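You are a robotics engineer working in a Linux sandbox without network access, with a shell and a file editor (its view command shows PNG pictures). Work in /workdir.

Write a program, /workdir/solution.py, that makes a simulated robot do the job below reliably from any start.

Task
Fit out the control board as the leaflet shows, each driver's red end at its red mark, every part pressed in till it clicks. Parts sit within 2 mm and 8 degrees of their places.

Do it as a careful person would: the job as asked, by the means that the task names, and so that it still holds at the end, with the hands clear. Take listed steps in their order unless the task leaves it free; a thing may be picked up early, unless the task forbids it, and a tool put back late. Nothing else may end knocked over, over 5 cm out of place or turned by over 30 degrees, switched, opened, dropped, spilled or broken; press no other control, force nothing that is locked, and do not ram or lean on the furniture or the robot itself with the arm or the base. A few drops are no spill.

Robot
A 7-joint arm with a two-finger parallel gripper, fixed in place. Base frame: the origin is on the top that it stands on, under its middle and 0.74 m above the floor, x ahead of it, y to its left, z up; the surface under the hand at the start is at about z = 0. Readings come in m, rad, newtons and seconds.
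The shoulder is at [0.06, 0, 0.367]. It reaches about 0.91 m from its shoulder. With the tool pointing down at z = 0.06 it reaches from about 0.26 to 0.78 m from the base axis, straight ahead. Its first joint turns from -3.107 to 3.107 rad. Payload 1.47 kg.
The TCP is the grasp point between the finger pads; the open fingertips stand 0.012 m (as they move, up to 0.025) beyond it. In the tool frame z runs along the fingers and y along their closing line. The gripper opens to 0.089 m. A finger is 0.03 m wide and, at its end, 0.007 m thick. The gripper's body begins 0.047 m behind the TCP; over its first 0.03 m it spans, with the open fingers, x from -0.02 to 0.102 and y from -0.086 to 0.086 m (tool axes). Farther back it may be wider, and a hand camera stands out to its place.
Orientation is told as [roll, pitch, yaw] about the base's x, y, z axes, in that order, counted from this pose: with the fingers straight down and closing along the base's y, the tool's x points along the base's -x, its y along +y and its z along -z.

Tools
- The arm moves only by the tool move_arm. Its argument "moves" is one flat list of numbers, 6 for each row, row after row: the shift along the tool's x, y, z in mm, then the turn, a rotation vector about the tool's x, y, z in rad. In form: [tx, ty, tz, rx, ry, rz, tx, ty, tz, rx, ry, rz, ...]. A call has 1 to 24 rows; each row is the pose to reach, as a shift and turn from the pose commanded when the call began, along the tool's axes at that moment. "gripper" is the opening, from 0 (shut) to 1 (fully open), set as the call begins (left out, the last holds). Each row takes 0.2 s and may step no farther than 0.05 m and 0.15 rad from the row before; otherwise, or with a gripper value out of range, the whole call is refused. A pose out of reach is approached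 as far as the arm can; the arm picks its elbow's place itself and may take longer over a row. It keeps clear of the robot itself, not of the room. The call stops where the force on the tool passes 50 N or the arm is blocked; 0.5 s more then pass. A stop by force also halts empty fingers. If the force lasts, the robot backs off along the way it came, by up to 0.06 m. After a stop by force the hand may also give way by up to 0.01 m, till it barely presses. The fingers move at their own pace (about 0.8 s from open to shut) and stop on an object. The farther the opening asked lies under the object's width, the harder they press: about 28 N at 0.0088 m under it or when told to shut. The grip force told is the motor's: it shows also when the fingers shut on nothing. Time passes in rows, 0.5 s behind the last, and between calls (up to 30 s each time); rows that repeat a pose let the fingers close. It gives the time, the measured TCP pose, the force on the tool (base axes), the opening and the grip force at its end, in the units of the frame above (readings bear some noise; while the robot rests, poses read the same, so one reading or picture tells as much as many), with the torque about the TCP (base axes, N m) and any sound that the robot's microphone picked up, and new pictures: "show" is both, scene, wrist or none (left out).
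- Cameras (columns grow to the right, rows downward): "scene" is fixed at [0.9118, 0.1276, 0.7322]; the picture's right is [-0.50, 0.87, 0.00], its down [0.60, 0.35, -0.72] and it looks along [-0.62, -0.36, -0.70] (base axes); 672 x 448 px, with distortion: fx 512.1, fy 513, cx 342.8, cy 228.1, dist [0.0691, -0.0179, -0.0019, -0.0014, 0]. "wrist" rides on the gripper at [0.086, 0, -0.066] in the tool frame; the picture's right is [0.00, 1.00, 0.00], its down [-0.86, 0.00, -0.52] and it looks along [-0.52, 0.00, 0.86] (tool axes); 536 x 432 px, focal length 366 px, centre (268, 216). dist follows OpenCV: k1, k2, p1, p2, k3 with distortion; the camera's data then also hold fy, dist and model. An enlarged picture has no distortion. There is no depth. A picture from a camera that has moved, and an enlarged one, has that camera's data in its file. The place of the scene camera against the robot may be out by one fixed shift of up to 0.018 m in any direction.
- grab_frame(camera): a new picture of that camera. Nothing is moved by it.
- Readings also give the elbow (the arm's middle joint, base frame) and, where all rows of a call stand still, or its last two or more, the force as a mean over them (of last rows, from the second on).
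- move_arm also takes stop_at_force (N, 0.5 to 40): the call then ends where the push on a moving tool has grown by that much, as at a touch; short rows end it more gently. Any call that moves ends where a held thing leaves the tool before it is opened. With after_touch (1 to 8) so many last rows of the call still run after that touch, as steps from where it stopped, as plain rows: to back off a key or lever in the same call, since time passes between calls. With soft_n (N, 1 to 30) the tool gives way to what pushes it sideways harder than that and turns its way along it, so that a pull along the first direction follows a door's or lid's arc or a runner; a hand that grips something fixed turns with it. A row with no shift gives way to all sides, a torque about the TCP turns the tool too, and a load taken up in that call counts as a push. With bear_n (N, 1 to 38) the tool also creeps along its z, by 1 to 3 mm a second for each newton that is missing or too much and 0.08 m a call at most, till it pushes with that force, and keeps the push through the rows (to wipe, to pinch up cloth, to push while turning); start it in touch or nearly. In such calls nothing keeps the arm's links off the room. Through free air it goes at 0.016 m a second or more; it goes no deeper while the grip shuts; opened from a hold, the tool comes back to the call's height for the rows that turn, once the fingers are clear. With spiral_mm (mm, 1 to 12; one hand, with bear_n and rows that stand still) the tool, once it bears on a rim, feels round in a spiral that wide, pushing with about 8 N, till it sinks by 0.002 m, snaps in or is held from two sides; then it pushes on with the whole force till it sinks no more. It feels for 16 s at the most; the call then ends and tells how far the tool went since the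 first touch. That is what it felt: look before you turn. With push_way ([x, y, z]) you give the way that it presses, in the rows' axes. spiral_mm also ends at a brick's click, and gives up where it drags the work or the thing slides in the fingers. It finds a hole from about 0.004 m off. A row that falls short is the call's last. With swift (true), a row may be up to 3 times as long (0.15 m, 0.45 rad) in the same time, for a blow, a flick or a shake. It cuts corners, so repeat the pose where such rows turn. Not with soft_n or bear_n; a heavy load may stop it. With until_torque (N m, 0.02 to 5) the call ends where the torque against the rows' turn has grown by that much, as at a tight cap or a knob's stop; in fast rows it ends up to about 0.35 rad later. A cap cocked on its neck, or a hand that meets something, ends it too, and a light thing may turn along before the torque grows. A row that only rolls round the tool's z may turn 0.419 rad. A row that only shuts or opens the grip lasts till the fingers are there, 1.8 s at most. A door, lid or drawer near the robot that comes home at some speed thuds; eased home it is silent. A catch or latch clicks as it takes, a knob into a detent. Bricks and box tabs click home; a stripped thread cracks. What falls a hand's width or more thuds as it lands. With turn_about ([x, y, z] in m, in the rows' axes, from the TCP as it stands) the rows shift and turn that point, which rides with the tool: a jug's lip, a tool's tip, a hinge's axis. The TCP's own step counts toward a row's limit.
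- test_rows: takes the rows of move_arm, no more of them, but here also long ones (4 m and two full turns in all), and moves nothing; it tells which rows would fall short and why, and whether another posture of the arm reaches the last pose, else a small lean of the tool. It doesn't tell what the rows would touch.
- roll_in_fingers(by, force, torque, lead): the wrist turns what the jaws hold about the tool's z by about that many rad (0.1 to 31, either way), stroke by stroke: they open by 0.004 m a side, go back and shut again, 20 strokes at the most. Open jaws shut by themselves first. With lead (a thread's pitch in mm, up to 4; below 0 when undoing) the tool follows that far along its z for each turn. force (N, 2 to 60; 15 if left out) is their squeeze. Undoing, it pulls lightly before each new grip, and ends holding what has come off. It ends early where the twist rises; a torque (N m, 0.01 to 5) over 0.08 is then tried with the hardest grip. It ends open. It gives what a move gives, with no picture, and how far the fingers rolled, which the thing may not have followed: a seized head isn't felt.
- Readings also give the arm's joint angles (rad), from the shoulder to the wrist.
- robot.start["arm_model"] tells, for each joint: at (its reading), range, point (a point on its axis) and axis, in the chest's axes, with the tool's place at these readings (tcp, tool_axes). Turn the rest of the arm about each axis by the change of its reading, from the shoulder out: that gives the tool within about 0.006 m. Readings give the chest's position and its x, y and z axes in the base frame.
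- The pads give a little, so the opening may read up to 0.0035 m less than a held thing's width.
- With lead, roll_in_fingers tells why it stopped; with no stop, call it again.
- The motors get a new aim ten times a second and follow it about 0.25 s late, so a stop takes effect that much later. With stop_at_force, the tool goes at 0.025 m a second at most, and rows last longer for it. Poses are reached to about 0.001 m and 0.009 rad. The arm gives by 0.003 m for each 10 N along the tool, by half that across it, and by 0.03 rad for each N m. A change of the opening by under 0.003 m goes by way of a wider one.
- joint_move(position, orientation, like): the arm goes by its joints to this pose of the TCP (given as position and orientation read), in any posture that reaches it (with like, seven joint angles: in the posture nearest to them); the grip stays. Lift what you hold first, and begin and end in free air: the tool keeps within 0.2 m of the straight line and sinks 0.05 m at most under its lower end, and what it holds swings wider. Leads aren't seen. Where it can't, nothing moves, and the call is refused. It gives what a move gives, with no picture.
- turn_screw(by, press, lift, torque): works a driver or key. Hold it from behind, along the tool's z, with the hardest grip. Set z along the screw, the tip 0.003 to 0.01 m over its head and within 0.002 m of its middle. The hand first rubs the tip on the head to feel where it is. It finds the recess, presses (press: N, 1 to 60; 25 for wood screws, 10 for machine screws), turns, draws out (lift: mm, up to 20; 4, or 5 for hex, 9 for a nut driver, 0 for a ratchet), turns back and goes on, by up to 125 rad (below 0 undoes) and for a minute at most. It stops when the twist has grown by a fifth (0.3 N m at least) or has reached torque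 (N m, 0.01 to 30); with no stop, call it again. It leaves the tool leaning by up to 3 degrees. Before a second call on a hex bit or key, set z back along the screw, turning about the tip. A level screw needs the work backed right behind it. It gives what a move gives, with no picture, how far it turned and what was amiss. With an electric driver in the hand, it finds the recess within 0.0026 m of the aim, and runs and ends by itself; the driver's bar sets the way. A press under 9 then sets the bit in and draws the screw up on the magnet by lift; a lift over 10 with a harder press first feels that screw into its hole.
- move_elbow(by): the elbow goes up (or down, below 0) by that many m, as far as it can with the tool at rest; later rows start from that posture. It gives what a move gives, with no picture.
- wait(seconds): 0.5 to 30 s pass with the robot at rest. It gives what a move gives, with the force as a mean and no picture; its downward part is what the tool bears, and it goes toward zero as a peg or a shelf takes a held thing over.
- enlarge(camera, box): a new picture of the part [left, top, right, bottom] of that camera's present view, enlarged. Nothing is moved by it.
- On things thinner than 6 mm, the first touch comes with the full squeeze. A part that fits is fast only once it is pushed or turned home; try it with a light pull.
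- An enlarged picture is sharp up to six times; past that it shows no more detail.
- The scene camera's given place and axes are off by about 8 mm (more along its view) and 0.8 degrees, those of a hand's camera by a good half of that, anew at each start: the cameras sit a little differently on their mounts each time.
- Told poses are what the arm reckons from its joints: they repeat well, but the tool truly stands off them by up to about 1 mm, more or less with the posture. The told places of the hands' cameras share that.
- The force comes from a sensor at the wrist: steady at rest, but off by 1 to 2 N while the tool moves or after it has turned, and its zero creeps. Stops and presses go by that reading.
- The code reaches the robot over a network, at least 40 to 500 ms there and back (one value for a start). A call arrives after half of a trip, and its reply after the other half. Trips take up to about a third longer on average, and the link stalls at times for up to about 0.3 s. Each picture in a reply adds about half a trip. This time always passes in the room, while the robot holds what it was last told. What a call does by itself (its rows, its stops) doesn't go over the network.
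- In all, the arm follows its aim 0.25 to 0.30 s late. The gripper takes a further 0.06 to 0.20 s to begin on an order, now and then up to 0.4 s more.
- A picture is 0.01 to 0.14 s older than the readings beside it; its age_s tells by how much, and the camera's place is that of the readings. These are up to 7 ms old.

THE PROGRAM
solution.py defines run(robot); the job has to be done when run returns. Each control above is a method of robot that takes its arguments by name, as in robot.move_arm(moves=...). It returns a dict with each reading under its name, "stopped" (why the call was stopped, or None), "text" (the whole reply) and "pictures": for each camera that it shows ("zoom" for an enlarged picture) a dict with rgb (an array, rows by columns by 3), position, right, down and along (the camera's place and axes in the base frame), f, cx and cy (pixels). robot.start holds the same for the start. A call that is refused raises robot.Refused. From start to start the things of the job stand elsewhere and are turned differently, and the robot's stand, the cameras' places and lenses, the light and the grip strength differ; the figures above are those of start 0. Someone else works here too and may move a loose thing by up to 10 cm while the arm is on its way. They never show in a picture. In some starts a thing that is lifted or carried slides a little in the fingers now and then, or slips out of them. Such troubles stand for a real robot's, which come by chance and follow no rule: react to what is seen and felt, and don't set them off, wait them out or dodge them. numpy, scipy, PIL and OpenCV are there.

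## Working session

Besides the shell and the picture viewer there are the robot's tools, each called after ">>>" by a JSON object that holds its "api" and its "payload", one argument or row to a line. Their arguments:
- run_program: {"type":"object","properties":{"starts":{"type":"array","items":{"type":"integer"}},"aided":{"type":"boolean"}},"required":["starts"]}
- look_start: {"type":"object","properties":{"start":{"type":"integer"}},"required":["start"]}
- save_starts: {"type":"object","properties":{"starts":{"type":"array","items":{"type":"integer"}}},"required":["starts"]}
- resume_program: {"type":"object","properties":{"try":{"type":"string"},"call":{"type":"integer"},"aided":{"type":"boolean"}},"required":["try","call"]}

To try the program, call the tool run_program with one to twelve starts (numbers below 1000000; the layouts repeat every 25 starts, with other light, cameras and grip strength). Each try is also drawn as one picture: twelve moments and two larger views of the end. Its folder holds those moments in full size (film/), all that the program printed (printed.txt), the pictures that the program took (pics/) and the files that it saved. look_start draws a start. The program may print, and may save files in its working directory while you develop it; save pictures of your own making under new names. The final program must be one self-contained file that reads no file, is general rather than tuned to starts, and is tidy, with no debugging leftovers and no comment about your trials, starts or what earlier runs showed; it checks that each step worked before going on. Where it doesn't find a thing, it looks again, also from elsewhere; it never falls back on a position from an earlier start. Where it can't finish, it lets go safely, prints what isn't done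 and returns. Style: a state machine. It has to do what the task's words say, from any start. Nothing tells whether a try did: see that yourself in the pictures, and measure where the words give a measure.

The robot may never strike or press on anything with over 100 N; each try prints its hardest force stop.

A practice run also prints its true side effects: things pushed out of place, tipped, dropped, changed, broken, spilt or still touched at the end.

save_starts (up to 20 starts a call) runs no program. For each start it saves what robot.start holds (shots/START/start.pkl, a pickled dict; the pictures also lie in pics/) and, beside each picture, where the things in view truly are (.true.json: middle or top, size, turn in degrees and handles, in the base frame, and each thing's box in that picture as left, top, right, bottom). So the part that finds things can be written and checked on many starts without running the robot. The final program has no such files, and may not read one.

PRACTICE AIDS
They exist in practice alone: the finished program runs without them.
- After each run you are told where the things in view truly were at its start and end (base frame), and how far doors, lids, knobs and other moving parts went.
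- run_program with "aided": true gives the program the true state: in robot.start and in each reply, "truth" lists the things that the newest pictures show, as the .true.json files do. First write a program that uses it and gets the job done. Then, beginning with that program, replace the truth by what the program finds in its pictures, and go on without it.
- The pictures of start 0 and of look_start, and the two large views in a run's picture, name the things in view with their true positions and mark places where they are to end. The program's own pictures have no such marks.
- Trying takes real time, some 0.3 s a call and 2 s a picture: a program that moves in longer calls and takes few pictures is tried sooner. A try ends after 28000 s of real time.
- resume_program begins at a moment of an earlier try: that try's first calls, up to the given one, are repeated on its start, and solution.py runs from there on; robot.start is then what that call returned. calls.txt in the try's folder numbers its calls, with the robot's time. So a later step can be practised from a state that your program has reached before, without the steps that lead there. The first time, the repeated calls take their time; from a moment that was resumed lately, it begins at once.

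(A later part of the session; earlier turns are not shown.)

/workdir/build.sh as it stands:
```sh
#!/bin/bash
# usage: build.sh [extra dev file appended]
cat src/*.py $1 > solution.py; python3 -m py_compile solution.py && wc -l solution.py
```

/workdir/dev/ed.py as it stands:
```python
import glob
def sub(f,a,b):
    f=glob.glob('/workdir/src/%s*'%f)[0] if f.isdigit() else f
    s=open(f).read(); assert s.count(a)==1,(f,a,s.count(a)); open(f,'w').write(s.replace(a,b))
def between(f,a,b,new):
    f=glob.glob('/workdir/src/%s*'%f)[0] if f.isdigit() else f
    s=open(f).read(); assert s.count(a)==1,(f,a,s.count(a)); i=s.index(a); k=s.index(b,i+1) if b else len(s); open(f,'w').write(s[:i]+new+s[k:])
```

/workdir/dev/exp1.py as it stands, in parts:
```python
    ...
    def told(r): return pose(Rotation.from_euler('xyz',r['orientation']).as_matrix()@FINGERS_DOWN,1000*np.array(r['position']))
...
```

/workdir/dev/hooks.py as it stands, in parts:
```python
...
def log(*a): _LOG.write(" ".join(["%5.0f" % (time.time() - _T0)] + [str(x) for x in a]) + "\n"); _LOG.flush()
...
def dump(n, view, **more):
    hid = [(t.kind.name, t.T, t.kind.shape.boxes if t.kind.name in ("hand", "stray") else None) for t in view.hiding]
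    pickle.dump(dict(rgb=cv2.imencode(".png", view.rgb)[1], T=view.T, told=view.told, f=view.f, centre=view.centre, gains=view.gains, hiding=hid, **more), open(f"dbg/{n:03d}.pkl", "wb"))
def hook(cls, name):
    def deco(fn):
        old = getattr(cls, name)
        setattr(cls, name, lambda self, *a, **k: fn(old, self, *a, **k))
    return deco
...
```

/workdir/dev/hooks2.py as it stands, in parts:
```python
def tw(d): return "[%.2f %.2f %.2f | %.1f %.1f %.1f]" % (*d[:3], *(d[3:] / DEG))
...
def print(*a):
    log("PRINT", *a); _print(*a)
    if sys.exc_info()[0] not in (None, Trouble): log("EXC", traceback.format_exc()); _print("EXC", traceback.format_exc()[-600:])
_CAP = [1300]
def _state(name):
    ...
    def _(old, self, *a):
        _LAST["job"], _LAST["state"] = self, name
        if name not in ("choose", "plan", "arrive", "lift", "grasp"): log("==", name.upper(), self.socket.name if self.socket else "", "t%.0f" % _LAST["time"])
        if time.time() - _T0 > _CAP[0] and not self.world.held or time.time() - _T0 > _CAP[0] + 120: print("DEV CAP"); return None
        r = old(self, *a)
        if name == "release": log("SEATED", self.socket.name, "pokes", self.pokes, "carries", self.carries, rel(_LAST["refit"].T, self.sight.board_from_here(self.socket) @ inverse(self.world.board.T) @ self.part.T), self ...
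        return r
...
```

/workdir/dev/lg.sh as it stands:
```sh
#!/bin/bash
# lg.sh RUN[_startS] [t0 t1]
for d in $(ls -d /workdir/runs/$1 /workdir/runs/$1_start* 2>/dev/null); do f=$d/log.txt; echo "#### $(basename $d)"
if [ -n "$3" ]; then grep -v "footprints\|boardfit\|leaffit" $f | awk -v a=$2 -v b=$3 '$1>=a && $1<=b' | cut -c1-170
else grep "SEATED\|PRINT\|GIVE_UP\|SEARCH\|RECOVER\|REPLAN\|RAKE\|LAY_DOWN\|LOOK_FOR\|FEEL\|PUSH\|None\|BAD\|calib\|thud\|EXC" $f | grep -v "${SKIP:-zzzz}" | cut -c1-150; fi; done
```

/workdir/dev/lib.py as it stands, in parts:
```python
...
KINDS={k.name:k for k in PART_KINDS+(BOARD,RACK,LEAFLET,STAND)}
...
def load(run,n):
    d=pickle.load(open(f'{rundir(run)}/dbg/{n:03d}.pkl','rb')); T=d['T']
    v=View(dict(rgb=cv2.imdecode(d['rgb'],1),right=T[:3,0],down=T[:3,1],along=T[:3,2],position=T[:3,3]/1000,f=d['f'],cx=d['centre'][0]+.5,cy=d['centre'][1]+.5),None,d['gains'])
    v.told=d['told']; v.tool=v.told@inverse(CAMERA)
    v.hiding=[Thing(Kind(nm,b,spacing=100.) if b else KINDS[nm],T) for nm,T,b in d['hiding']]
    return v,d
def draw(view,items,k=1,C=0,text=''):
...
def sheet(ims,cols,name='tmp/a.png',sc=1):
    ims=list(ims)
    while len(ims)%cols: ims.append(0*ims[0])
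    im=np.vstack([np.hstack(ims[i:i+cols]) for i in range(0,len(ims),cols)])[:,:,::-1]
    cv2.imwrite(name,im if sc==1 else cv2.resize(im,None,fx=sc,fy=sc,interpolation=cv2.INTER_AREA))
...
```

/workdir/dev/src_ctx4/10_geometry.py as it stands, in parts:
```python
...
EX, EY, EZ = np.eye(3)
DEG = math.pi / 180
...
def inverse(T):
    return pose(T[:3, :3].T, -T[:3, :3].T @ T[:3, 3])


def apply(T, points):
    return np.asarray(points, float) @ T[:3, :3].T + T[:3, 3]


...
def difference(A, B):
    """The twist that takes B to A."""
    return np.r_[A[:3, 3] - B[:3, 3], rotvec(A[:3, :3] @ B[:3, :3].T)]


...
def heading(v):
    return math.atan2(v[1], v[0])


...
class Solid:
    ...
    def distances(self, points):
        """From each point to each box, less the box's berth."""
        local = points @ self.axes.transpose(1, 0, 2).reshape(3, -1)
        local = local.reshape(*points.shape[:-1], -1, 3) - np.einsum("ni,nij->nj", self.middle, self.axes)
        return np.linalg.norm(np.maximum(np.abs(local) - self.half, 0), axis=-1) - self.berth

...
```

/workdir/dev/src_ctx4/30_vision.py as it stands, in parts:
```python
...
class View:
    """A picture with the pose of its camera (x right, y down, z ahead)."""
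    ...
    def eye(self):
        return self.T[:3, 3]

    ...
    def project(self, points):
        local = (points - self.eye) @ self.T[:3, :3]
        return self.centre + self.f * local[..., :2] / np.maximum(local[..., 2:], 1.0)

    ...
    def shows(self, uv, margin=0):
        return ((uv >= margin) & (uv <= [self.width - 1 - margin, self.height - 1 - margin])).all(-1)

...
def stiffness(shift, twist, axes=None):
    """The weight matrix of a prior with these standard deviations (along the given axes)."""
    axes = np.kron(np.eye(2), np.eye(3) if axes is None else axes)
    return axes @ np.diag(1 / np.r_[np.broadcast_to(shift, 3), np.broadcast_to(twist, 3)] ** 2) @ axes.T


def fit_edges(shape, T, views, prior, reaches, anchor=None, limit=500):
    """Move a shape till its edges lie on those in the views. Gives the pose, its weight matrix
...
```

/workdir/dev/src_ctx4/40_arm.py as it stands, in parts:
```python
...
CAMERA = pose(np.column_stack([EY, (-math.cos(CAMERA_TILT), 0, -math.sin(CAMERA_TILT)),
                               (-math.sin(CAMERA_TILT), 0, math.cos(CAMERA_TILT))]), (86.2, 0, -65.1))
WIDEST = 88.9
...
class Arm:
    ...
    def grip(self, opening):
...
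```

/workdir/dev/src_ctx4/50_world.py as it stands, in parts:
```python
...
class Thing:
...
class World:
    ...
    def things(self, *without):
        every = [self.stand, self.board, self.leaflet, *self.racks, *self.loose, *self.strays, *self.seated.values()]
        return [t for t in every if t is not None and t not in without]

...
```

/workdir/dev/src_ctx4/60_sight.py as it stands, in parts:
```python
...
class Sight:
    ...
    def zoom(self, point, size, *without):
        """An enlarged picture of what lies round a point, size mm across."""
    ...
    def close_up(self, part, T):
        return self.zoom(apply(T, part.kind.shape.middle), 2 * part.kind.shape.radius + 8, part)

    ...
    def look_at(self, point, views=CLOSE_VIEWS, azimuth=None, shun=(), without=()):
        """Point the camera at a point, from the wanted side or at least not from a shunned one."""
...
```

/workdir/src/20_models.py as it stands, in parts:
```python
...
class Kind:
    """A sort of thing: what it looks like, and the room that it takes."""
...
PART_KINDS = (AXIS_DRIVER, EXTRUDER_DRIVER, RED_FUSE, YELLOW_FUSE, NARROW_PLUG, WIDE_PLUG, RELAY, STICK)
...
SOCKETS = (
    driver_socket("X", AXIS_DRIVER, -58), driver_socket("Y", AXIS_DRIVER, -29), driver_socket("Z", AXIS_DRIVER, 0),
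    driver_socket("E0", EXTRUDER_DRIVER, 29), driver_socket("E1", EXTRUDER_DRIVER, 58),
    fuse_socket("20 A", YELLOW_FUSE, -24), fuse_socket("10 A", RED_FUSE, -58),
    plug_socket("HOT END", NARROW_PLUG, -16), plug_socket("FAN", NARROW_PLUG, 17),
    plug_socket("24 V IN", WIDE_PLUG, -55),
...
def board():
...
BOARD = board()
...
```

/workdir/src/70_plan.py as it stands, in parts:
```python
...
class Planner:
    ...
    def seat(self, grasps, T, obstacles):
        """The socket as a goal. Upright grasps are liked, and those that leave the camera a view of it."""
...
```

View /workdir/tmp/a.png

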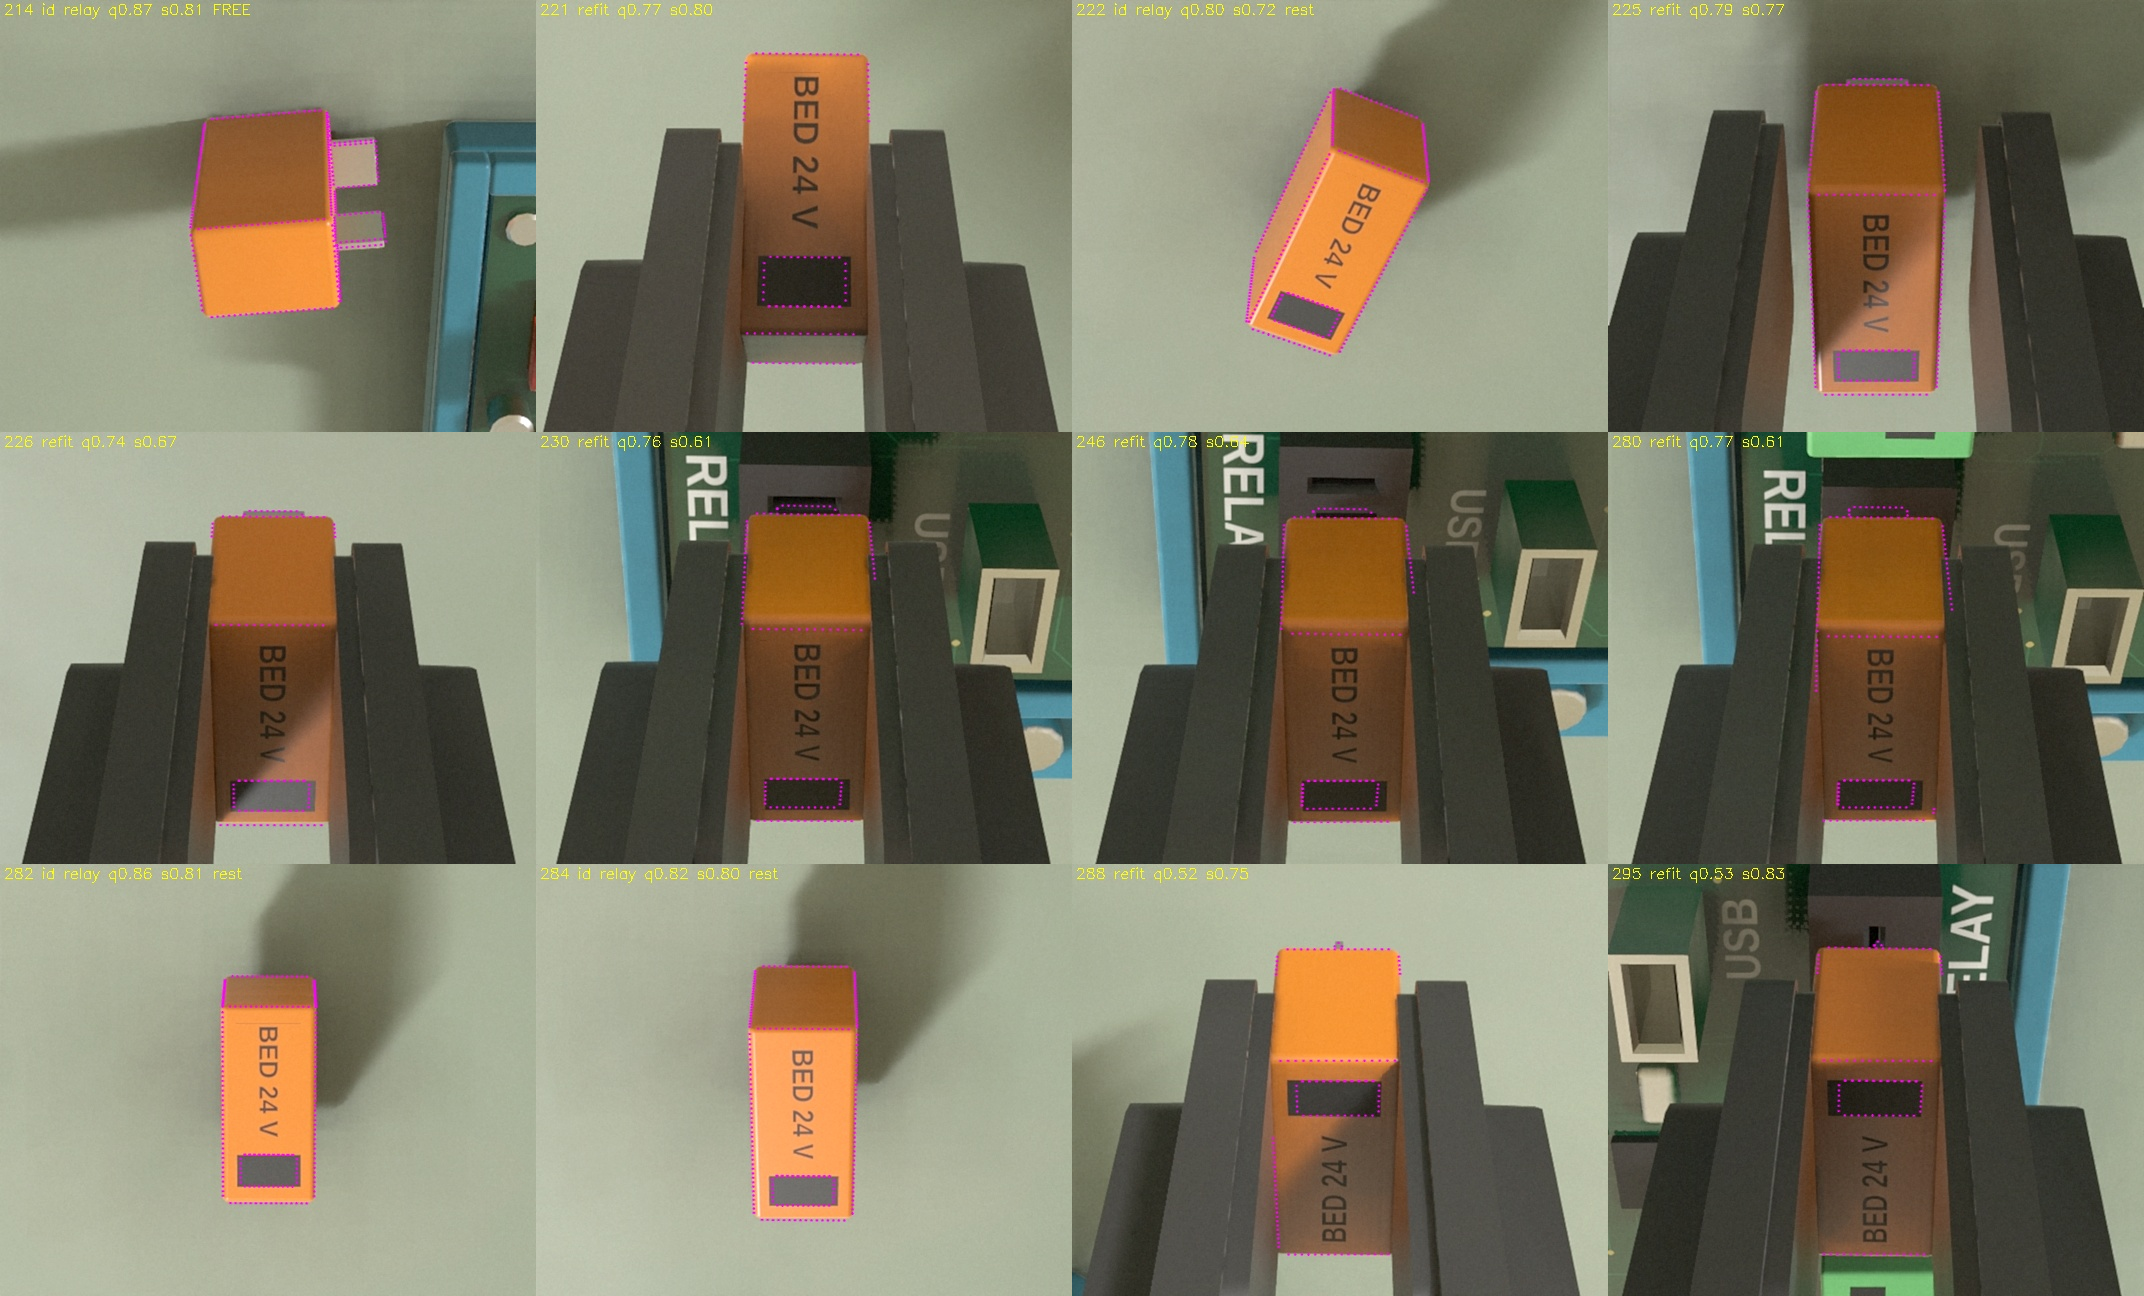

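```bash
cd /workdir; cat > dev/exp5.py <<'E'

_CAP[0] = 2500
def _pack(v): return dict(rgb=cv2.imencode(".png", v.rgb)[1], T=v.T, told=v.told, f=v.f, centre=v.centre, gains=v.gains,
    hiding=[(t.kind.name, t.T, t.kind.shape.boxes if t.kind.name in ("hand", "stray") else None) for t in v.hiding])
def _board_round(job, name):
    w, s = job.world, job.sight; b = w.board; out = []; job.arm.grip(WIDEST)
    for k in range(12):
        a = heading(b.T[:3, 0]) + k * math.pi / 4 + (k >= 8) * (k - 8 + .5) * math.pi / 4
        if not s.look_at(b.middle, [(190, -12 if k < 8 else 15, 0), (220, 0, 1)], a, without=w.things()): continue
        rec = {"board": _pack(s.zoom(b.middle, 150, b, *w.seated.values()))}
        for so in SOCKETS:
            p = apply(b.T, so.seat[:3, 3])
            if so.name in ("Y", "E0") or not s.lens.shows(s.lens.project(p), 25): continue
            rec[so.name] = _pack(s.zoom(p + 5 * EZ * (so in w.seated), 48, b, *w.seated.values()))
        out.append(rec)
    pickle.dump(dict(views=out, board=b.T, seated={so.name: p.T for so, p in w.seated.items()}), open(name, "wb"))
@hook(Job, "survey")
def _(old, self):
    r = old(self); w, s = self.world, self.sight; _board_round(self, "empty.pkl"); out = []
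    for kind in PART_KINDS[1:]:
        ps = [p for p in w.loose if p.kind is kind]
        if not ps: continue
        p = min(ps, key=lambda p: abs(np.linalg.norm(p.middle) - 480)); vs = []
        for k in range(8):
            if s.look_at(p.middle, [(140, -12 if k % 2 else 5, 0), (180, 0, 1)], k * math.pi / 4, without=[p]): vs.append(_pack(s.close_up(p, p.T)))
        out.append((kind.name, p.T, vs))
    pickle.dump(out, open("parts.pkl", "wb")); return r
@hook(Job, "finish")
def _(old, self):
    _board_round(self, "full.pkl"); return old(self)
E
python3 - <<'E'
s=open('/workdir/dev/hooks2.py').read()
s=s.replace('''if name == "release": log("SEATED", self.socket.name,''','''if name == "press" and r == self.release: log("CLICK", self.socket.name, "cam %.0f" % (heading(inverse(self.world.board.T)[:3, :3] @ (apply(self.arm.tool, CAMERA[:3, 3]) - self.seat[:3, 3])) / DEG), tw(np.kron(np.eye(2), self.world.board.T[:3, :3].T) @ difference(self.arm.tool @ self.part.grip, self.seat)), "pokes", self.pokes)
        if name == "release": log("SEATED", self.socket.name,''')
open('/workdir/dev/hooks2.py','w').write(s)
E
./build.sh "dev/hooks.py dev/hooks2.py dev/exp5.py"; for s in 2 3 4 5 8 11 13 14; do grep -A16 "== start $s " tmp/all.txt | awk 'NR==1{print;next} /^==/{exit} {print}' | grep -v "rack\|leaflet" | awk '{printf "%s | ", $0}' | sed 's/  */ /g; s/\[0[^]]*\]//g' | cut -c1-900; echo; done
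```

```text
2279 solution.py
== start 2   scene  365.5 | axis driver 0.253 0.045 0.012 r=0.26 yaw -65 tilt 0  | axis driver 0.276 -0.152 0.012 r=0.32 yaw 129 tilt 0  | axis driver 0.284 -0.049 0.012 r=0.29 yaw -29 tilt 0  | bed relay 0.348 -0.283 0.012 r=0.45 yaw 125 tilt 0  | blade fuse 0.495 -0.265 0.009 r=0.56 yaw 50 tilt 180  | extruder driver 0.215 -0.222 0.012 r=0.31 yaw 120 tilt 0  | extruder driver 0.299 0.118 0.012 r=0.32 yaw -145 tilt 0  | firmware stick 0.414 -0.030 0.027 r=0.42 yaw -27 tilt 0  | narrow terminal plug 0.538 -0.095 0.010 r=0.55 yaw -95 tilt 0  | narrow terminal plug 0.754 -0.289 0.010 r=0.81 yaw 160 tilt 0  | 

== start 3   scene [-0.3132 1.04 0.8707] 365.5 | axis driver 0.277 0.585 0.012 r=0.65 yaw 168 tilt 0  | axis driver 0.313 0.370 0.012 r=0.48 yaw 64 tilt 0  | axis driver 0.422 0.361 0.012 r=0.56 yaw 164 tilt 0  | bed relay 0.407 0.151 0.012 r=0.43 yaw -93 tilt 0  | blade fuse 0.232 0.324 0.008 r=0.40 yaw -166 tilt 132  | blade fuse 0.240 -0.138 0.002 r=0.28 yaw 33 tilt 87  | extruder driver 0.170 0.327 0.012 r=0.37 yaw 16 tilt 0  | extruder driver 0.488 0.524 0.012 r=0.72 yaw -80 tilt 0  | firmware stick 0.370 0.371 0.027 r=0.52 yaw -94 tilt 0  | narrow terminal plug 0.331 -0.133 0.010 r=0.36 yaw 80 tilt 0  | narrow terminal plug 0.422 0.292 0.010 r=0.51 yaw 71 tilt 0  | output pulley 0.250 0.665 0.007 r=0.71 yaw -90 tilt 0  | wide terminal plug 0.439 0.046 0.010 r=0.44 yaw 44 tilt 0  | 

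== start 4   scene  365.5 | axis driver 0.406 0.259 0.012 r=0.48 yaw 106 tilt 0  | axis driver 0.419 0.396 0.012 r=0.58 yaw -138 tilt 0  | axis driver 0.459 0.269 0.012 r=0.53 yaw -72 tilt 0  | bed relay 0.285 -0.255 0.012 r=0.38 yaw -100 tilt 0  | blade fuse 0.310 0.112 0.002 r=0.33 yaw 177 tilt 87  | extruder driver 0.517 0.320 0.012 r=0.61 yaw 6 tilt 0  | extruder driver 0.740 0.345 0.012 r=0.82 yaw -170 tilt 0  | firmware stick 0.567 0.156 0.027 r=0.59 yaw -147 tilt 0  | narrow terminal plug 0.135 -0.182 0.010 r=0.23 yaw -142 tilt 0  | narrow terminal plug 0.497 0.042 0.010 r=0.50 yaw -177 tilt 0  | output pulley 0.718 0.435 0.007 r=0.84 yaw -135 tilt 0  | wide terminal plug 0.314 0.047 0.008 r=0.32 yaw 94 tilt 90  | 

== start 5   scene [-0.329 0.1482 0.6386] 365.5 | axis driver 0.204 -0.313 0.013 r=0.37 yaw -113 tilt 173  | axis driver 0.230 -0.128 0.012 r=0.26 yaw 88 tilt 0  | axis driver 0.370 -0.255 0.012 r=0.45 yaw 179 tilt 0  | bed relay 0.240 -0.655 0.012 r=0.70 yaw -61 tilt 0  | blade fuse 0.004 -0.570 0.002 r=0.57 yaw 161 tilt 87  | blade fuse 0.105 -0.447 0.002 r=0.46 yaw -130 tilt 87  | extruder driver 0.124 -0.196 0.012 r=0.23 yaw 95 tilt 0  | extruder driver 0.412 -0.221 0.012 r=0.47 yaw -89 tilt 0  | firmware stick 0.290 -0.287 0.027 r=0.41 yaw -90 tilt 0  | narrow terminal plug 0.060 -0.568 0.010 r=0.57 yaw -137 tilt 0  | narrow terminal plug 0.148 -0.505 0.010 r=0.53 yaw 117 tilt 0  | wide terminal plug 0.231 -0.770 0.010 r=0.80 yaw 49 tilt 0  | 

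== start 8   scene [-0.097 0.6065 0.7934] 365.5 | axis driver 0.323 0.416 0.012 r=0.53 yaw 63 tilt 0  | axis driver 0.401 0.492 0.012 r=0.63 yaw -105 tilt 0  | axis driver 0.415 0.368 0.020 r=0.55 yaw -90 tilt 0  | bed relay 0.433 0.201 0.012 r=0.48 yaw 103 tilt 0  | blade fuse 0.419 0.246 0.002 r=0.49 yaw -24 tilt 87  | blade fuse 0.431 -0.030 0.002 r=0.43 yaw -38 tilt 87  | extruder driver 0.314 0.452 0.012 r=0.55 yaw 104 tilt 0  | extruder driver 0.357 0.465 0.012 r=0.59 yaw 89 tilt 0  | firmware stick 0.415 0.316 0.027 r=0.52 yaw -90 tilt 0  | narrow terminal plug 0.433 0.083 0.010 r=0.44 yaw 104 tilt 0  | output pulley 0.250 0.665 0.007 r=0.71 yaw -90 tilt 0  | wide terminal plug 0.204 -0.134 0.010 r=0.24 yaw 57 tilt 0  | 

== start 11   scene [ 0.2636 -0.8677 0.659 ] 365.5 | axis driver 0.227 0.230 0.012 r=0.32 yaw -147 tilt 0  | axis driver 0.248 0.133 0.012 r=0.28 yaw 93 tilt 0  | axis driver 0.267 -0.047 0.012 r=0.27 yaw 78 tilt 0  | bed relay 0.374 -0.468 0.012 r=0.60 yaw -123 tilt 0  | blade fuse 0.519 -0.182 0.002 r=0.55 yaw -162 tilt 87  | blade fuse 0.655 -0.393 0.002 r=0.76 yaw -66 tilt 87  | extruder driver 0.219 -0.115 0.012 r=0.25 yaw -153 tilt 0  | extruder driver 0.283 0.152 0.012 r=0.32 yaw 44 tilt 0  | firmware stick 0.280 0.029 0.027 r=0.28 yaw -47 tilt 0  | narrow terminal plug 0.497 -0.238 0.010 r=0.55 yaw -91 tilt 0  | narrow terminal plug 0.560 -0.310 0.010 r=0.64 yaw 149 tilt 0  | wide terminal plug 0.296 -0.207 0.010 r=0.36 yaw 126 tilt 0  | 

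== start 13   scene [ 0.2987 -0.6235 1.3161] 365.5 | axis driver 0.368 0.103 0.012 r=0.38 yaw 89 tilt 0  | axis driver 0.394 -0.181 0.012 r=0.43 yaw 9 tilt 0  | axis driver 0.459 0.026 0.020 r=0.46 yaw -19 tilt 0  | bed relay 0.673 -0.107 0.012 r=0.68 yaw -131 tilt 0  | blade fuse 0.685 -0.148 0.002 r=0.70 yaw 59 tilt 87  | blade fuse 0.808 -0.243 0.002 r=0.84 yaw 69 tilt 87  | extruder driver 0.288 -0.113 0.020 r=0.31 yaw 106 tilt 0  | extruder driver 0.302 0.093 0.012 r=0.32 yaw 16 tilt 0  | firmware stick 0.509 0.009 0.027 r=0.51 yaw -19 tilt 0  | narrow terminal plug 0.631 -0.035 0.010 r=0.63 yaw 61 tilt 0  | narrow terminal plug 0.704 -0.488 0.010 r=0.86 yaw 175 tilt 0  | wide terminal plug 0.752 -0.465 0.010 r=0.88 yaw -100 tilt 0  | 

== start 14   scene [-0.2033 0.7631 0.6549] 365.5 | axis driver 0.098 0.324 0.012 r=0.34 yaw -173 tilt 0  | axis driver 0.198 0.503 0.012 r=0.54 yaw 129 tilt 0  | axis driver 0.295 0.441 0.012 r=0.53 yaw 114 tilt 0  | blade fuse 0.406 -0.090 0.002 r=0.42 yaw -57 tilt 87  | blade fuse 0.408 -0.041 0.002 r=0.41 yaw -177 tilt 87  | double gear 0.320 0.625 0.012 r=0.70 yaw -90 tilt 0  | extruder driver 0.299 0.349 0.012 r=0.46 yaw 164 tilt 0  | extruder driver 0.382 0.503 0.012 r=0.63 yaw -48 tilt 0  | firmware stick 0.356 0.259 0.027 r=0.44 yaw -93 tilt 0  | hand wheel 0.415 0.605 0.016 r=0.73 yaw -50 tilt 0  | narrow terminal plug 0.281 -0.162 0.010 r=0.32 yaw 82 tilt 0  | narrow terminal plug 0.399 0.191 0.010 r=0.44 yaw -61 tilt 0  | output pulley 0.250 0.565 0.007 r=0.62 yaw -90 tilt 0  | 
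```

>>> {"api": "run_program", "payload": {
  "starts": [8,11,3]
}}

```text
start 8: the program crashed; ended at 642 s after 545 calls; force stops 0; side effects: none; picture: runs/018_start8/film.png
truly, at the start (base frame, m): axis driver middle [0.401, 0.492, 0.012], turned -105.0 degrees; extruder driver middle [0.314, 0.452, 0.012], turned 104.0 degrees; axis driver middle [0.323, 0.416, 0.012], turned 63.0 degrees; extruder driver middle [0.357, 0.465, 0.012], turned 89.0 degrees; axis driver middle [0.415, 0.368, 0.02], turned -90.0 degrees; firmware stick middle [0.415, 0.316, 0.027], turned -90.0 degrees; narrow terminal plug middle [0.433, 0.083, 0.01], turned 104.0 degrees; wide terminal plug middle [0.204, -0.134, 0.01], turned 57.0 degrees; blade fuse middle [0.431, -0.03, 0.002], turned -38.0 degrees; bed relay middle [0.433, 0.201, 0.012], turned 103.0 degrees; blade fuse middle [0.419, 0.246, 0.002], turned -24.0 degrees; module rack middle [0.415, 0.368, 0.008], turned -90.0 degrees; module rack middle [0.23, 0.475, 0.008], turned -90.0 degrees; control board leaflet middle [0.565, 0.259, 0.133], turned -91.0 degrees; output pulley middle [0.25, 0.665, 0.007], turned -90.0 degrees
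truly, at the end (base frame, m): axis driver middle [0.297, 0.259, 0.025], turned -90.0 degrees; extruder driver middle [0.314, 0.452, 0.012], turned 104.0 degrees; axis driver middle [0.297, 0.288, 0.025], turned -90.0 degrees; extruder driver middle [0.357, 0.465, 0.012], turned 89.0 degrees; axis driver middle [0.323, 0.23, 0.025], turned -6.0 degrees; firmware stick middle [0.415, 0.316, 0.027], turned -90.0 degrees; narrow terminal plug middle [0.433, 0.083, 0.01], turned 104.0 degrees; wide terminal plug middle [0.204, -0.134, 0.01], turned 57.0 degrees; blade fuse middle [0.431, -0.03, 0.002], turned -38.0 degrees; bed relay middle [0.433, 0.201, 0.012], turned 103.0 degrees; blade fuse middle [0.419, 0.246, 0.002], turned -24.0 degrees; module rack middle [0.34, -0.005, 0.008], turned -90.0 degrees; module rack middle [0.23, -0.015, 0.008], turned -90.0 degrees; control board leaflet middle [0.565, 0.259, 0.133], turned -91.0 degrees
Trouble: the part has slipped out of the fingers.
Trouble: cannot reshape array of size 0 into shape (0,14,newaxis,3).
EXC  in rake
    cost[shut.solid.clearance(pose(position=shift) @ poses, obstacles) < 0.3] = np.inf
         ~~~~~~~~~~~~~~~~~~~~^^^^^^^^^^^^^^^^^^^^^^^^^^^^^^^^^^^^^^^^^
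  File "solution.py", line 177, in clearance
    k, a, b = np.nonzero(other.distances(middle) < reach[:, None])
                         ~~~~~~~~~~~~~~~^^^^^^^^
  File "solution.py", line 170, in distances
    local = local.reshape(*points.shape[:-1], -1, 3) - np.einsum("ni,nij->nj", self.middle, self.axes)
            ~~~~~~~~~~~~~^^^^^^^^^^^^^^^^^^^^^^^^^^^
ValueError: cannot reshape array of size 0 into shape (0,14,newaxis,3)

Trouble: the hand met something on its way.
Trouble: the arm did not get through (the held thing left the tool; the commanded pose is now the measured one).
Trouble: the part is no longer between the fingers.
Traceback (most recent call last):
  File "solution.py", line 2116, in run
    Job(robot).run()
    ~~~~~~~~~~~~~~^^
  File "solution.py", line 1719, in run
    state = state()
  File "solution.py", line 2138, in <lambda>
    setattr(cls, name, lambda self, *a, **k: fn(old, self, *a, **k))
                                             ~~^^^^^^^^^^^^^^^^^^^^
  File "solution.py", line 2238, in _
    r = old(self, *a)
  File "solution.py", line 1780, in search
    for stray in [s for s in self.world.strays if kind in s.kinds][:4]:
                                                          ^^^^^^^
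AttributeError: 'Thing' object has no attribute 'kinds'. Did you mean: 'kind'?

start 11: the program crashed; ended at 542 s after 501 calls; force stops 0; side effects: none; picture: runs/018_start11/film.png
truly, at the start (base frame, m): axis driver middle [0.227, 0.23, 0.012], turned -147.0 degrees; extruder driver middle [0.219, -0.115, 0.012], turned -153.0 degrees; axis driver middle [0.267, -0.047, 0.012], turned 78.0 degrees; extruder driver middle [0.283, 0.152, 0.012], turned 44.0 degrees; axis driver middle [0.248, 0.133, 0.012], turned 93.0 degrees; firmware stick middle [0.28, 0.029, 0.027], turned -47.0 degrees; narrow terminal plug middle [0.56, -0.31, 0.01], turned 149.0 degrees; wide terminal plug middle [0.296, -0.207, 0.01], turned 126.0 degrees; narrow terminal plug middle [0.497, -0.238, 0.01], turned -91.0 degrees; blade fuse middle [0.519, -0.182, 0.002], turned -162.0 degrees; bed relay middle [0.374, -0.468, 0.012], turned -123.0 degrees; blade fuse middle [0.655, -0.393, 0.002], turned -66.0 degrees; control board leaflet middle [0.624, -0.021, 0.133], turned -58.0 degrees; module rack middle [0.527, -0.343, 0.008], turned -45.0 degrees; module rack middle [0.597, -0.258, 0.008], turned -45.0 degrees
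truly, at the end (base frame, m): axis driver middle [0.401, -0.122, 0.025], turned -45.0 degrees; extruder driver middle [0.421, -0.143, 0.025], turned -45.0 degrees; axis driver middle [0.36, -0.081, 0.025], turned -45.0 degrees; extruder driver middle [0.442, -0.163, 0.025], turned -45.0 degrees; axis driver middle [0.38, -0.102, 0.025], turned -45.0 degrees; firmware stick middle [0.28, 0.029, 0.027], turned -47.0 degrees; narrow terminal plug middle [0.56, -0.31, 0.01], turned 149.0 degrees; wide terminal plug middle [0.296, -0.207, 0.01], turned 126.0 degrees; narrow terminal plug middle [0.497, -0.238, 0.01], turned -91.0 degrees; blade fuse middle [0.519, -0.182, 0.002], turned -162.0 degrees; bed relay middle [0.374, -0.468, 0.012], turned -123.0 degrees; blade fuse middle [0.655, -0.393, 0.002], turned -66.0 degrees; module rack middle [0.244, 0.067, 0.008], turned -47.0 degrees; module rack middle [0.18, 0.003, 0.008], turned -45.0 degrees; hand wheel middle [0.149, 0.297, 0.016], turned -5.0 degrees; thumb nut middle [0.085, 0.346, 0.007], turned -45.0 degrees
Traceback (most recent call last):
  File "solution.py", line 2116, in run
    Job(robot).run()
    ~~~~~~~~~~~~~~^^
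  File "solution.py", line 1719, in run
    state = state()
  File "solution.py", line 2138, in <lambda>
    setattr(cls, name, lambda self, *a, **k: fn(old, self, *a, **k))
                                             ~~^^^^^^^^^^^^^^^^^^^^
  File "solution.py", line 2238, in _
    r = old(self, *a)
  File "solution.py", line 1780, in search
    for stray in [s for s in self.world.strays if kind in s.kinds][:4]:
                                                          ^^^^^^^
AttributeError: 'Thing' object has no attribute 'kinds'. Did you mean: 'kind'?

start 3: the program ran to its end; ended at 1125 s after 950 calls; force stops 0; side effects: none; picture: runs/018_start3/film.png
truly, at the start (base frame, m): axis driver middle [0.277, 0.585, 0.012], turned 168.0 degrees; extruder driver middle [0.17, 0.327, 0.012], turned 16.0 degrees; axis driver middle [0.313, 0.37, 0.012], turned 64.0 degrees; extruder driver middle [0.488, 0.524, 0.012], turned -80.0 degrees; axis driver middle [0.422, 0.361, 0.012], turned 164.0 degrees; firmware stick middle [0.37, 0.371, 0.027], turned -94.0 degrees; narrow terminal plug middle [0.331, -0.133, 0.01], turned 80.0 degrees; wide terminal plug middle [0.439, 0.046, 0.01], turned 44.0 degrees; narrow terminal plug middle [0.422, 0.292, 0.01], turned 71.0 degrees; blade fuse middle [0.232, 0.324, 0.008], turned -166.0 degrees; bed relay middle [0.407, 0.151, 0.012], turned -93.0 degrees; blade fuse middle [0.24, -0.138, 0.002], turned 33.0 degrees; module rack middle [0.23, 0.475, 0.008], turned -90.0 degrees; output pulley middle [0.25, 0.665, 0.007], turned -90.0 degrees; module rack middle [0.373, 0.423, 0.008], turned -94.0 degrees
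truly, at the end (base frame, m): axis driver middle [0.297, 0.23, 0.025], turned -90.0 degrees; extruder driver middle [0.297, 0.172, 0.025], turned -90.0 degrees; axis driver middle [0.297, 0.288, 0.025], turned -90.0 degrees; extruder driver middle [0.297, 0.201, 0.025], turned -90.0 degrees; axis driver middle [0.297, 0.259, 0.025], turned -90.0 degrees; firmware stick middle [0.26, 0.173, 0.036], turned 90.0 degrees; narrow terminal plug middle [0.233, 0.213, 0.024], turned -90.0 degrees; wide terminal plug middle [0.234, 0.285, 0.024], turned -90.0 degrees; narrow terminal plug middle [0.234, 0.246, 0.024], turned -90.0 degrees; blade fuse middle [0.264, 0.254, 0.024], turned -90.0 degrees; bed relay middle [0.235, 0.175, 0.025], turned -90.0 degrees; blade fuse middle [0.264, 0.288, 0.024], turned -90.0 degrees; control board leaflet middle [0.57, 0.22, 0.133], turned -90.0 degrees; module rack middle [0.373, 0.423, 0.008], turned -94.0 degrees; module rack middle [0.23, 0.475, 0.008], turned -90.0 degrees
All parts are fitted.
```

```bash
cd /workdir; ls runs/018*/*.pkl; SKIP=SEATED dev/lg.sh 018; grep -h CLICK runs/018*/log.txt
```

```text
runs/018_start11/empty.pkl
runs/018_start11/parts.pkl
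runs/018_start3/empty.pkl
runs/018_start3/full.pkl
runs/018_start3/parts.pkl
runs/018_start8/empty.pkl
runs/018_start8/parts.pkl
#### 018_start11
   18 calib True (381.5 -141.8 0.3) yaw -45.4 tilt 0.0 [ 0.04  0.92 -1.53  5.99  3.28  0.69]
  400 == SEARCH 20 A t538
#### 018_start3
   21 calib True (270.0 230.0 -0.2) yaw -90.0 tilt 0.0 [ 1.8  -1.82 -8.25 -1.65  4.26  9.84]
  492 == REPLAN 10 A t738
  660 == REPLAN USB t1016
  752 PRINT All parts are fitted.
#### 018_start8
   20 calib True (270.4 230.3 -0.3) yaw -90.0 tilt 0.1 [ 0.77  2.64 -3.19 -1.97 -5.36  5.68]
  262 == REPLAN Y t358
  268 PRINT Trouble: the part has slipped out of the fingers.
  268 == RECOVER Y t365
  270 == LOOK_FOR_IT Y t369
  304   plan axis driver None 0.5s
  304 == RAKE Y t400
  305 PRINT Trouble: cannot reshape array of size 0 into shape (0,14,newaxis,3).
  305 EXC Traceback (most recent call last):
    k, a, b = np.nonzero(other.distances(middle) < reach[:, None])
  305 == RECOVER Y t400
  354 PRINT Trouble: the hand met something on its way.
  354 == RECOVER Y t462
  373   grip #84 q 0.42 s 0.50 BAD change [0.00 0.00 0.00 | 0.0 0.0 0.0] w 6.8 
  373 == LAY_DOWN Y t491
  373 PRINT Trouble: the arm did not get through (the held thing left the tool; the commanded pose is now the measured one).
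  373 == RECOVER Y t492
  373 == LOOK_FOR_IT Y t493
  387 PRINT Trouble: the part is no longer between the fingers.
  387 == RECOVER Y t516
  422 == FEEL Y t571
  430 == REPLAN Y t576
  469 == SEARCH Z t637
  250 CLICK X cam -90 [-0.09 0.65 -0.67 | -0.2 -0.2 -0.1] pokes 0
  277 CLICK Y cam -1 [-0.88 -0.24 0.82 | 0.1 0.3 0.0] pokes 0
  307 CLICK Z cam -178 [0.47 -0.26 -0.25 | 0.1 0.3 -0.0] pokes 0
  368 CLICK E0 cam 91 [-0.22 -0.78 -0.15 | 0.0 -0.2 0.0] pokes 0
  397 CLICK E1 cam -1 [-0.56 -0.19 0.28 | -0.1 -0.2 0.2] pokes 0
  266 CLICK X cam -90 [-0.04 0.34 -0.46 | 0.3 -0.1 0.2] pokes 0
  297 CLICK Y cam -1 [-0.04 -0.30 0.29 | -0.2 0.0 0.1] pokes 0
  324 CLICK Z cam -179 [0.24 -0.15 0.21 | -0.1 0.0 -0.4] pokes 0
  352 CLICK E0 cam -179 [0.17 -0.12 0.20 | -0.0 -1.2 0.0] pokes 0
  380 CLICK E1 cam -1 [-0.19 -0.31 0.46 | 0.1 -0.3 0.3] pokes 0
  450 CLICK 20 A cam 90 [-0.10 -0.71 -0.18 | -0.3 -0.2 -0.1] pokes 0
  512 CLICK 10 A cam 90 [-0.35 -0.97 -0.15 | 0.2 -0.0 -0.2] pokes 0
  547 CLICK HOT END cam 90 [-0.11 -1.11 -0.49 | -0.1 -0.1 -0.0] pokes 0
  582 CLICK FAN cam -1 [0.53 -0.65 0.95 | -0.1 0.2 0.0] pokes 0
  613 CLICK 24 V IN cam -179 [-0.88 -0.52 1.13 | -0.4 -0.2 0.0] pokes 0
  642 CLICK RELAY cam -0 [0.58 -0.43 0.37 | 0.1 0.1 0.0] pokes 0
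  680 CLICK USB cam -0 [0.94 0.15 1.29 | -0.1 0.1 -0.1] pokes 0
  245 CLICK X cam -90 [-0.33 0.23 0.17 | -0.2 0.2 -0.0] pokes 0
  466 CLICK Y cam -179 [0.44 -0.24 0.28 | -0.1 -0.2 0.0] pokes 0
```

```bash
cd /workdir; export OMP_NUM_THREADS=1 OPENBLAS_NUM_THREADS=1; cat > tmp/e.py <<'E'
exec(open('/workdir/dev/ed.py').read())
sub('80',"if kind in s.kinds]","if kind in s.kind.kinds]")
sub('10',"local.reshape(*points.shape[:-1], -1, 3)","local.reshape(*points.shape[:-1], len(self.half), 3)")
sub('10',"self.axes.transpose(1, 0, 2).reshape(3, -1)","self.axes.transpose(1, 0, 2).reshape(3, 3 * len(self.half))")
E
python3 tmp/e.py; cat >> dev/lib.py <<'E'
def unpack(d):
    T=d['T']
    v=View(dict(rgb=cv2.imdecode(d['rgb'],1),right=T[:3,0],down=T[:3,1],along=T[:3,2],position=T[:3,3]/1000,f=d['f'],cx=d['centre'][0]+.5,cy=d['centre'][1]+.5),None,d['gains'])
    v.told=d['told']; v.tool=v.told@inverse(CAMERA)
    v.hiding=[Thing(Kind(nm,b,spacing=100.) if b else KINDS[nm],T) for nm,T,b in d['hiding']]
    return v
E
cat > tmp/t.py <<'E'
exec(open('/workdir/dev/lib.py').read())
D=pickle.load(open('runs/018_start11/empty.pkl','rb')); ims=[]
print(len(D['views']),[list(r) for r in D['views']][:2])
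for r in D['views'][:8]:
    v=unpack(r['board']); T=fit_edges(BOARD.shape,D['board'],[v],stiffness(1.5,.008),(2,1,.6,.4),limit=3000)[0]
    if 'RELAY' in r: ims.append(draw(unpack(r['RELAY']),[(BOARD.shape,T)],1))
sheet(ims,4)
E
python3 tmp/t.py
```

```text
12 [['board', 'X', 'Z', 'E1', '20 A', '10 A', 'HOT END', 'FAN', '24 V IN', 'RELAY', 'USB'], ['board', 'X', 'Z', 'E1', '20 A', '10 A', 'HOT END', 'FAN', '24 V IN', 'RELAY', 'USB']]
```

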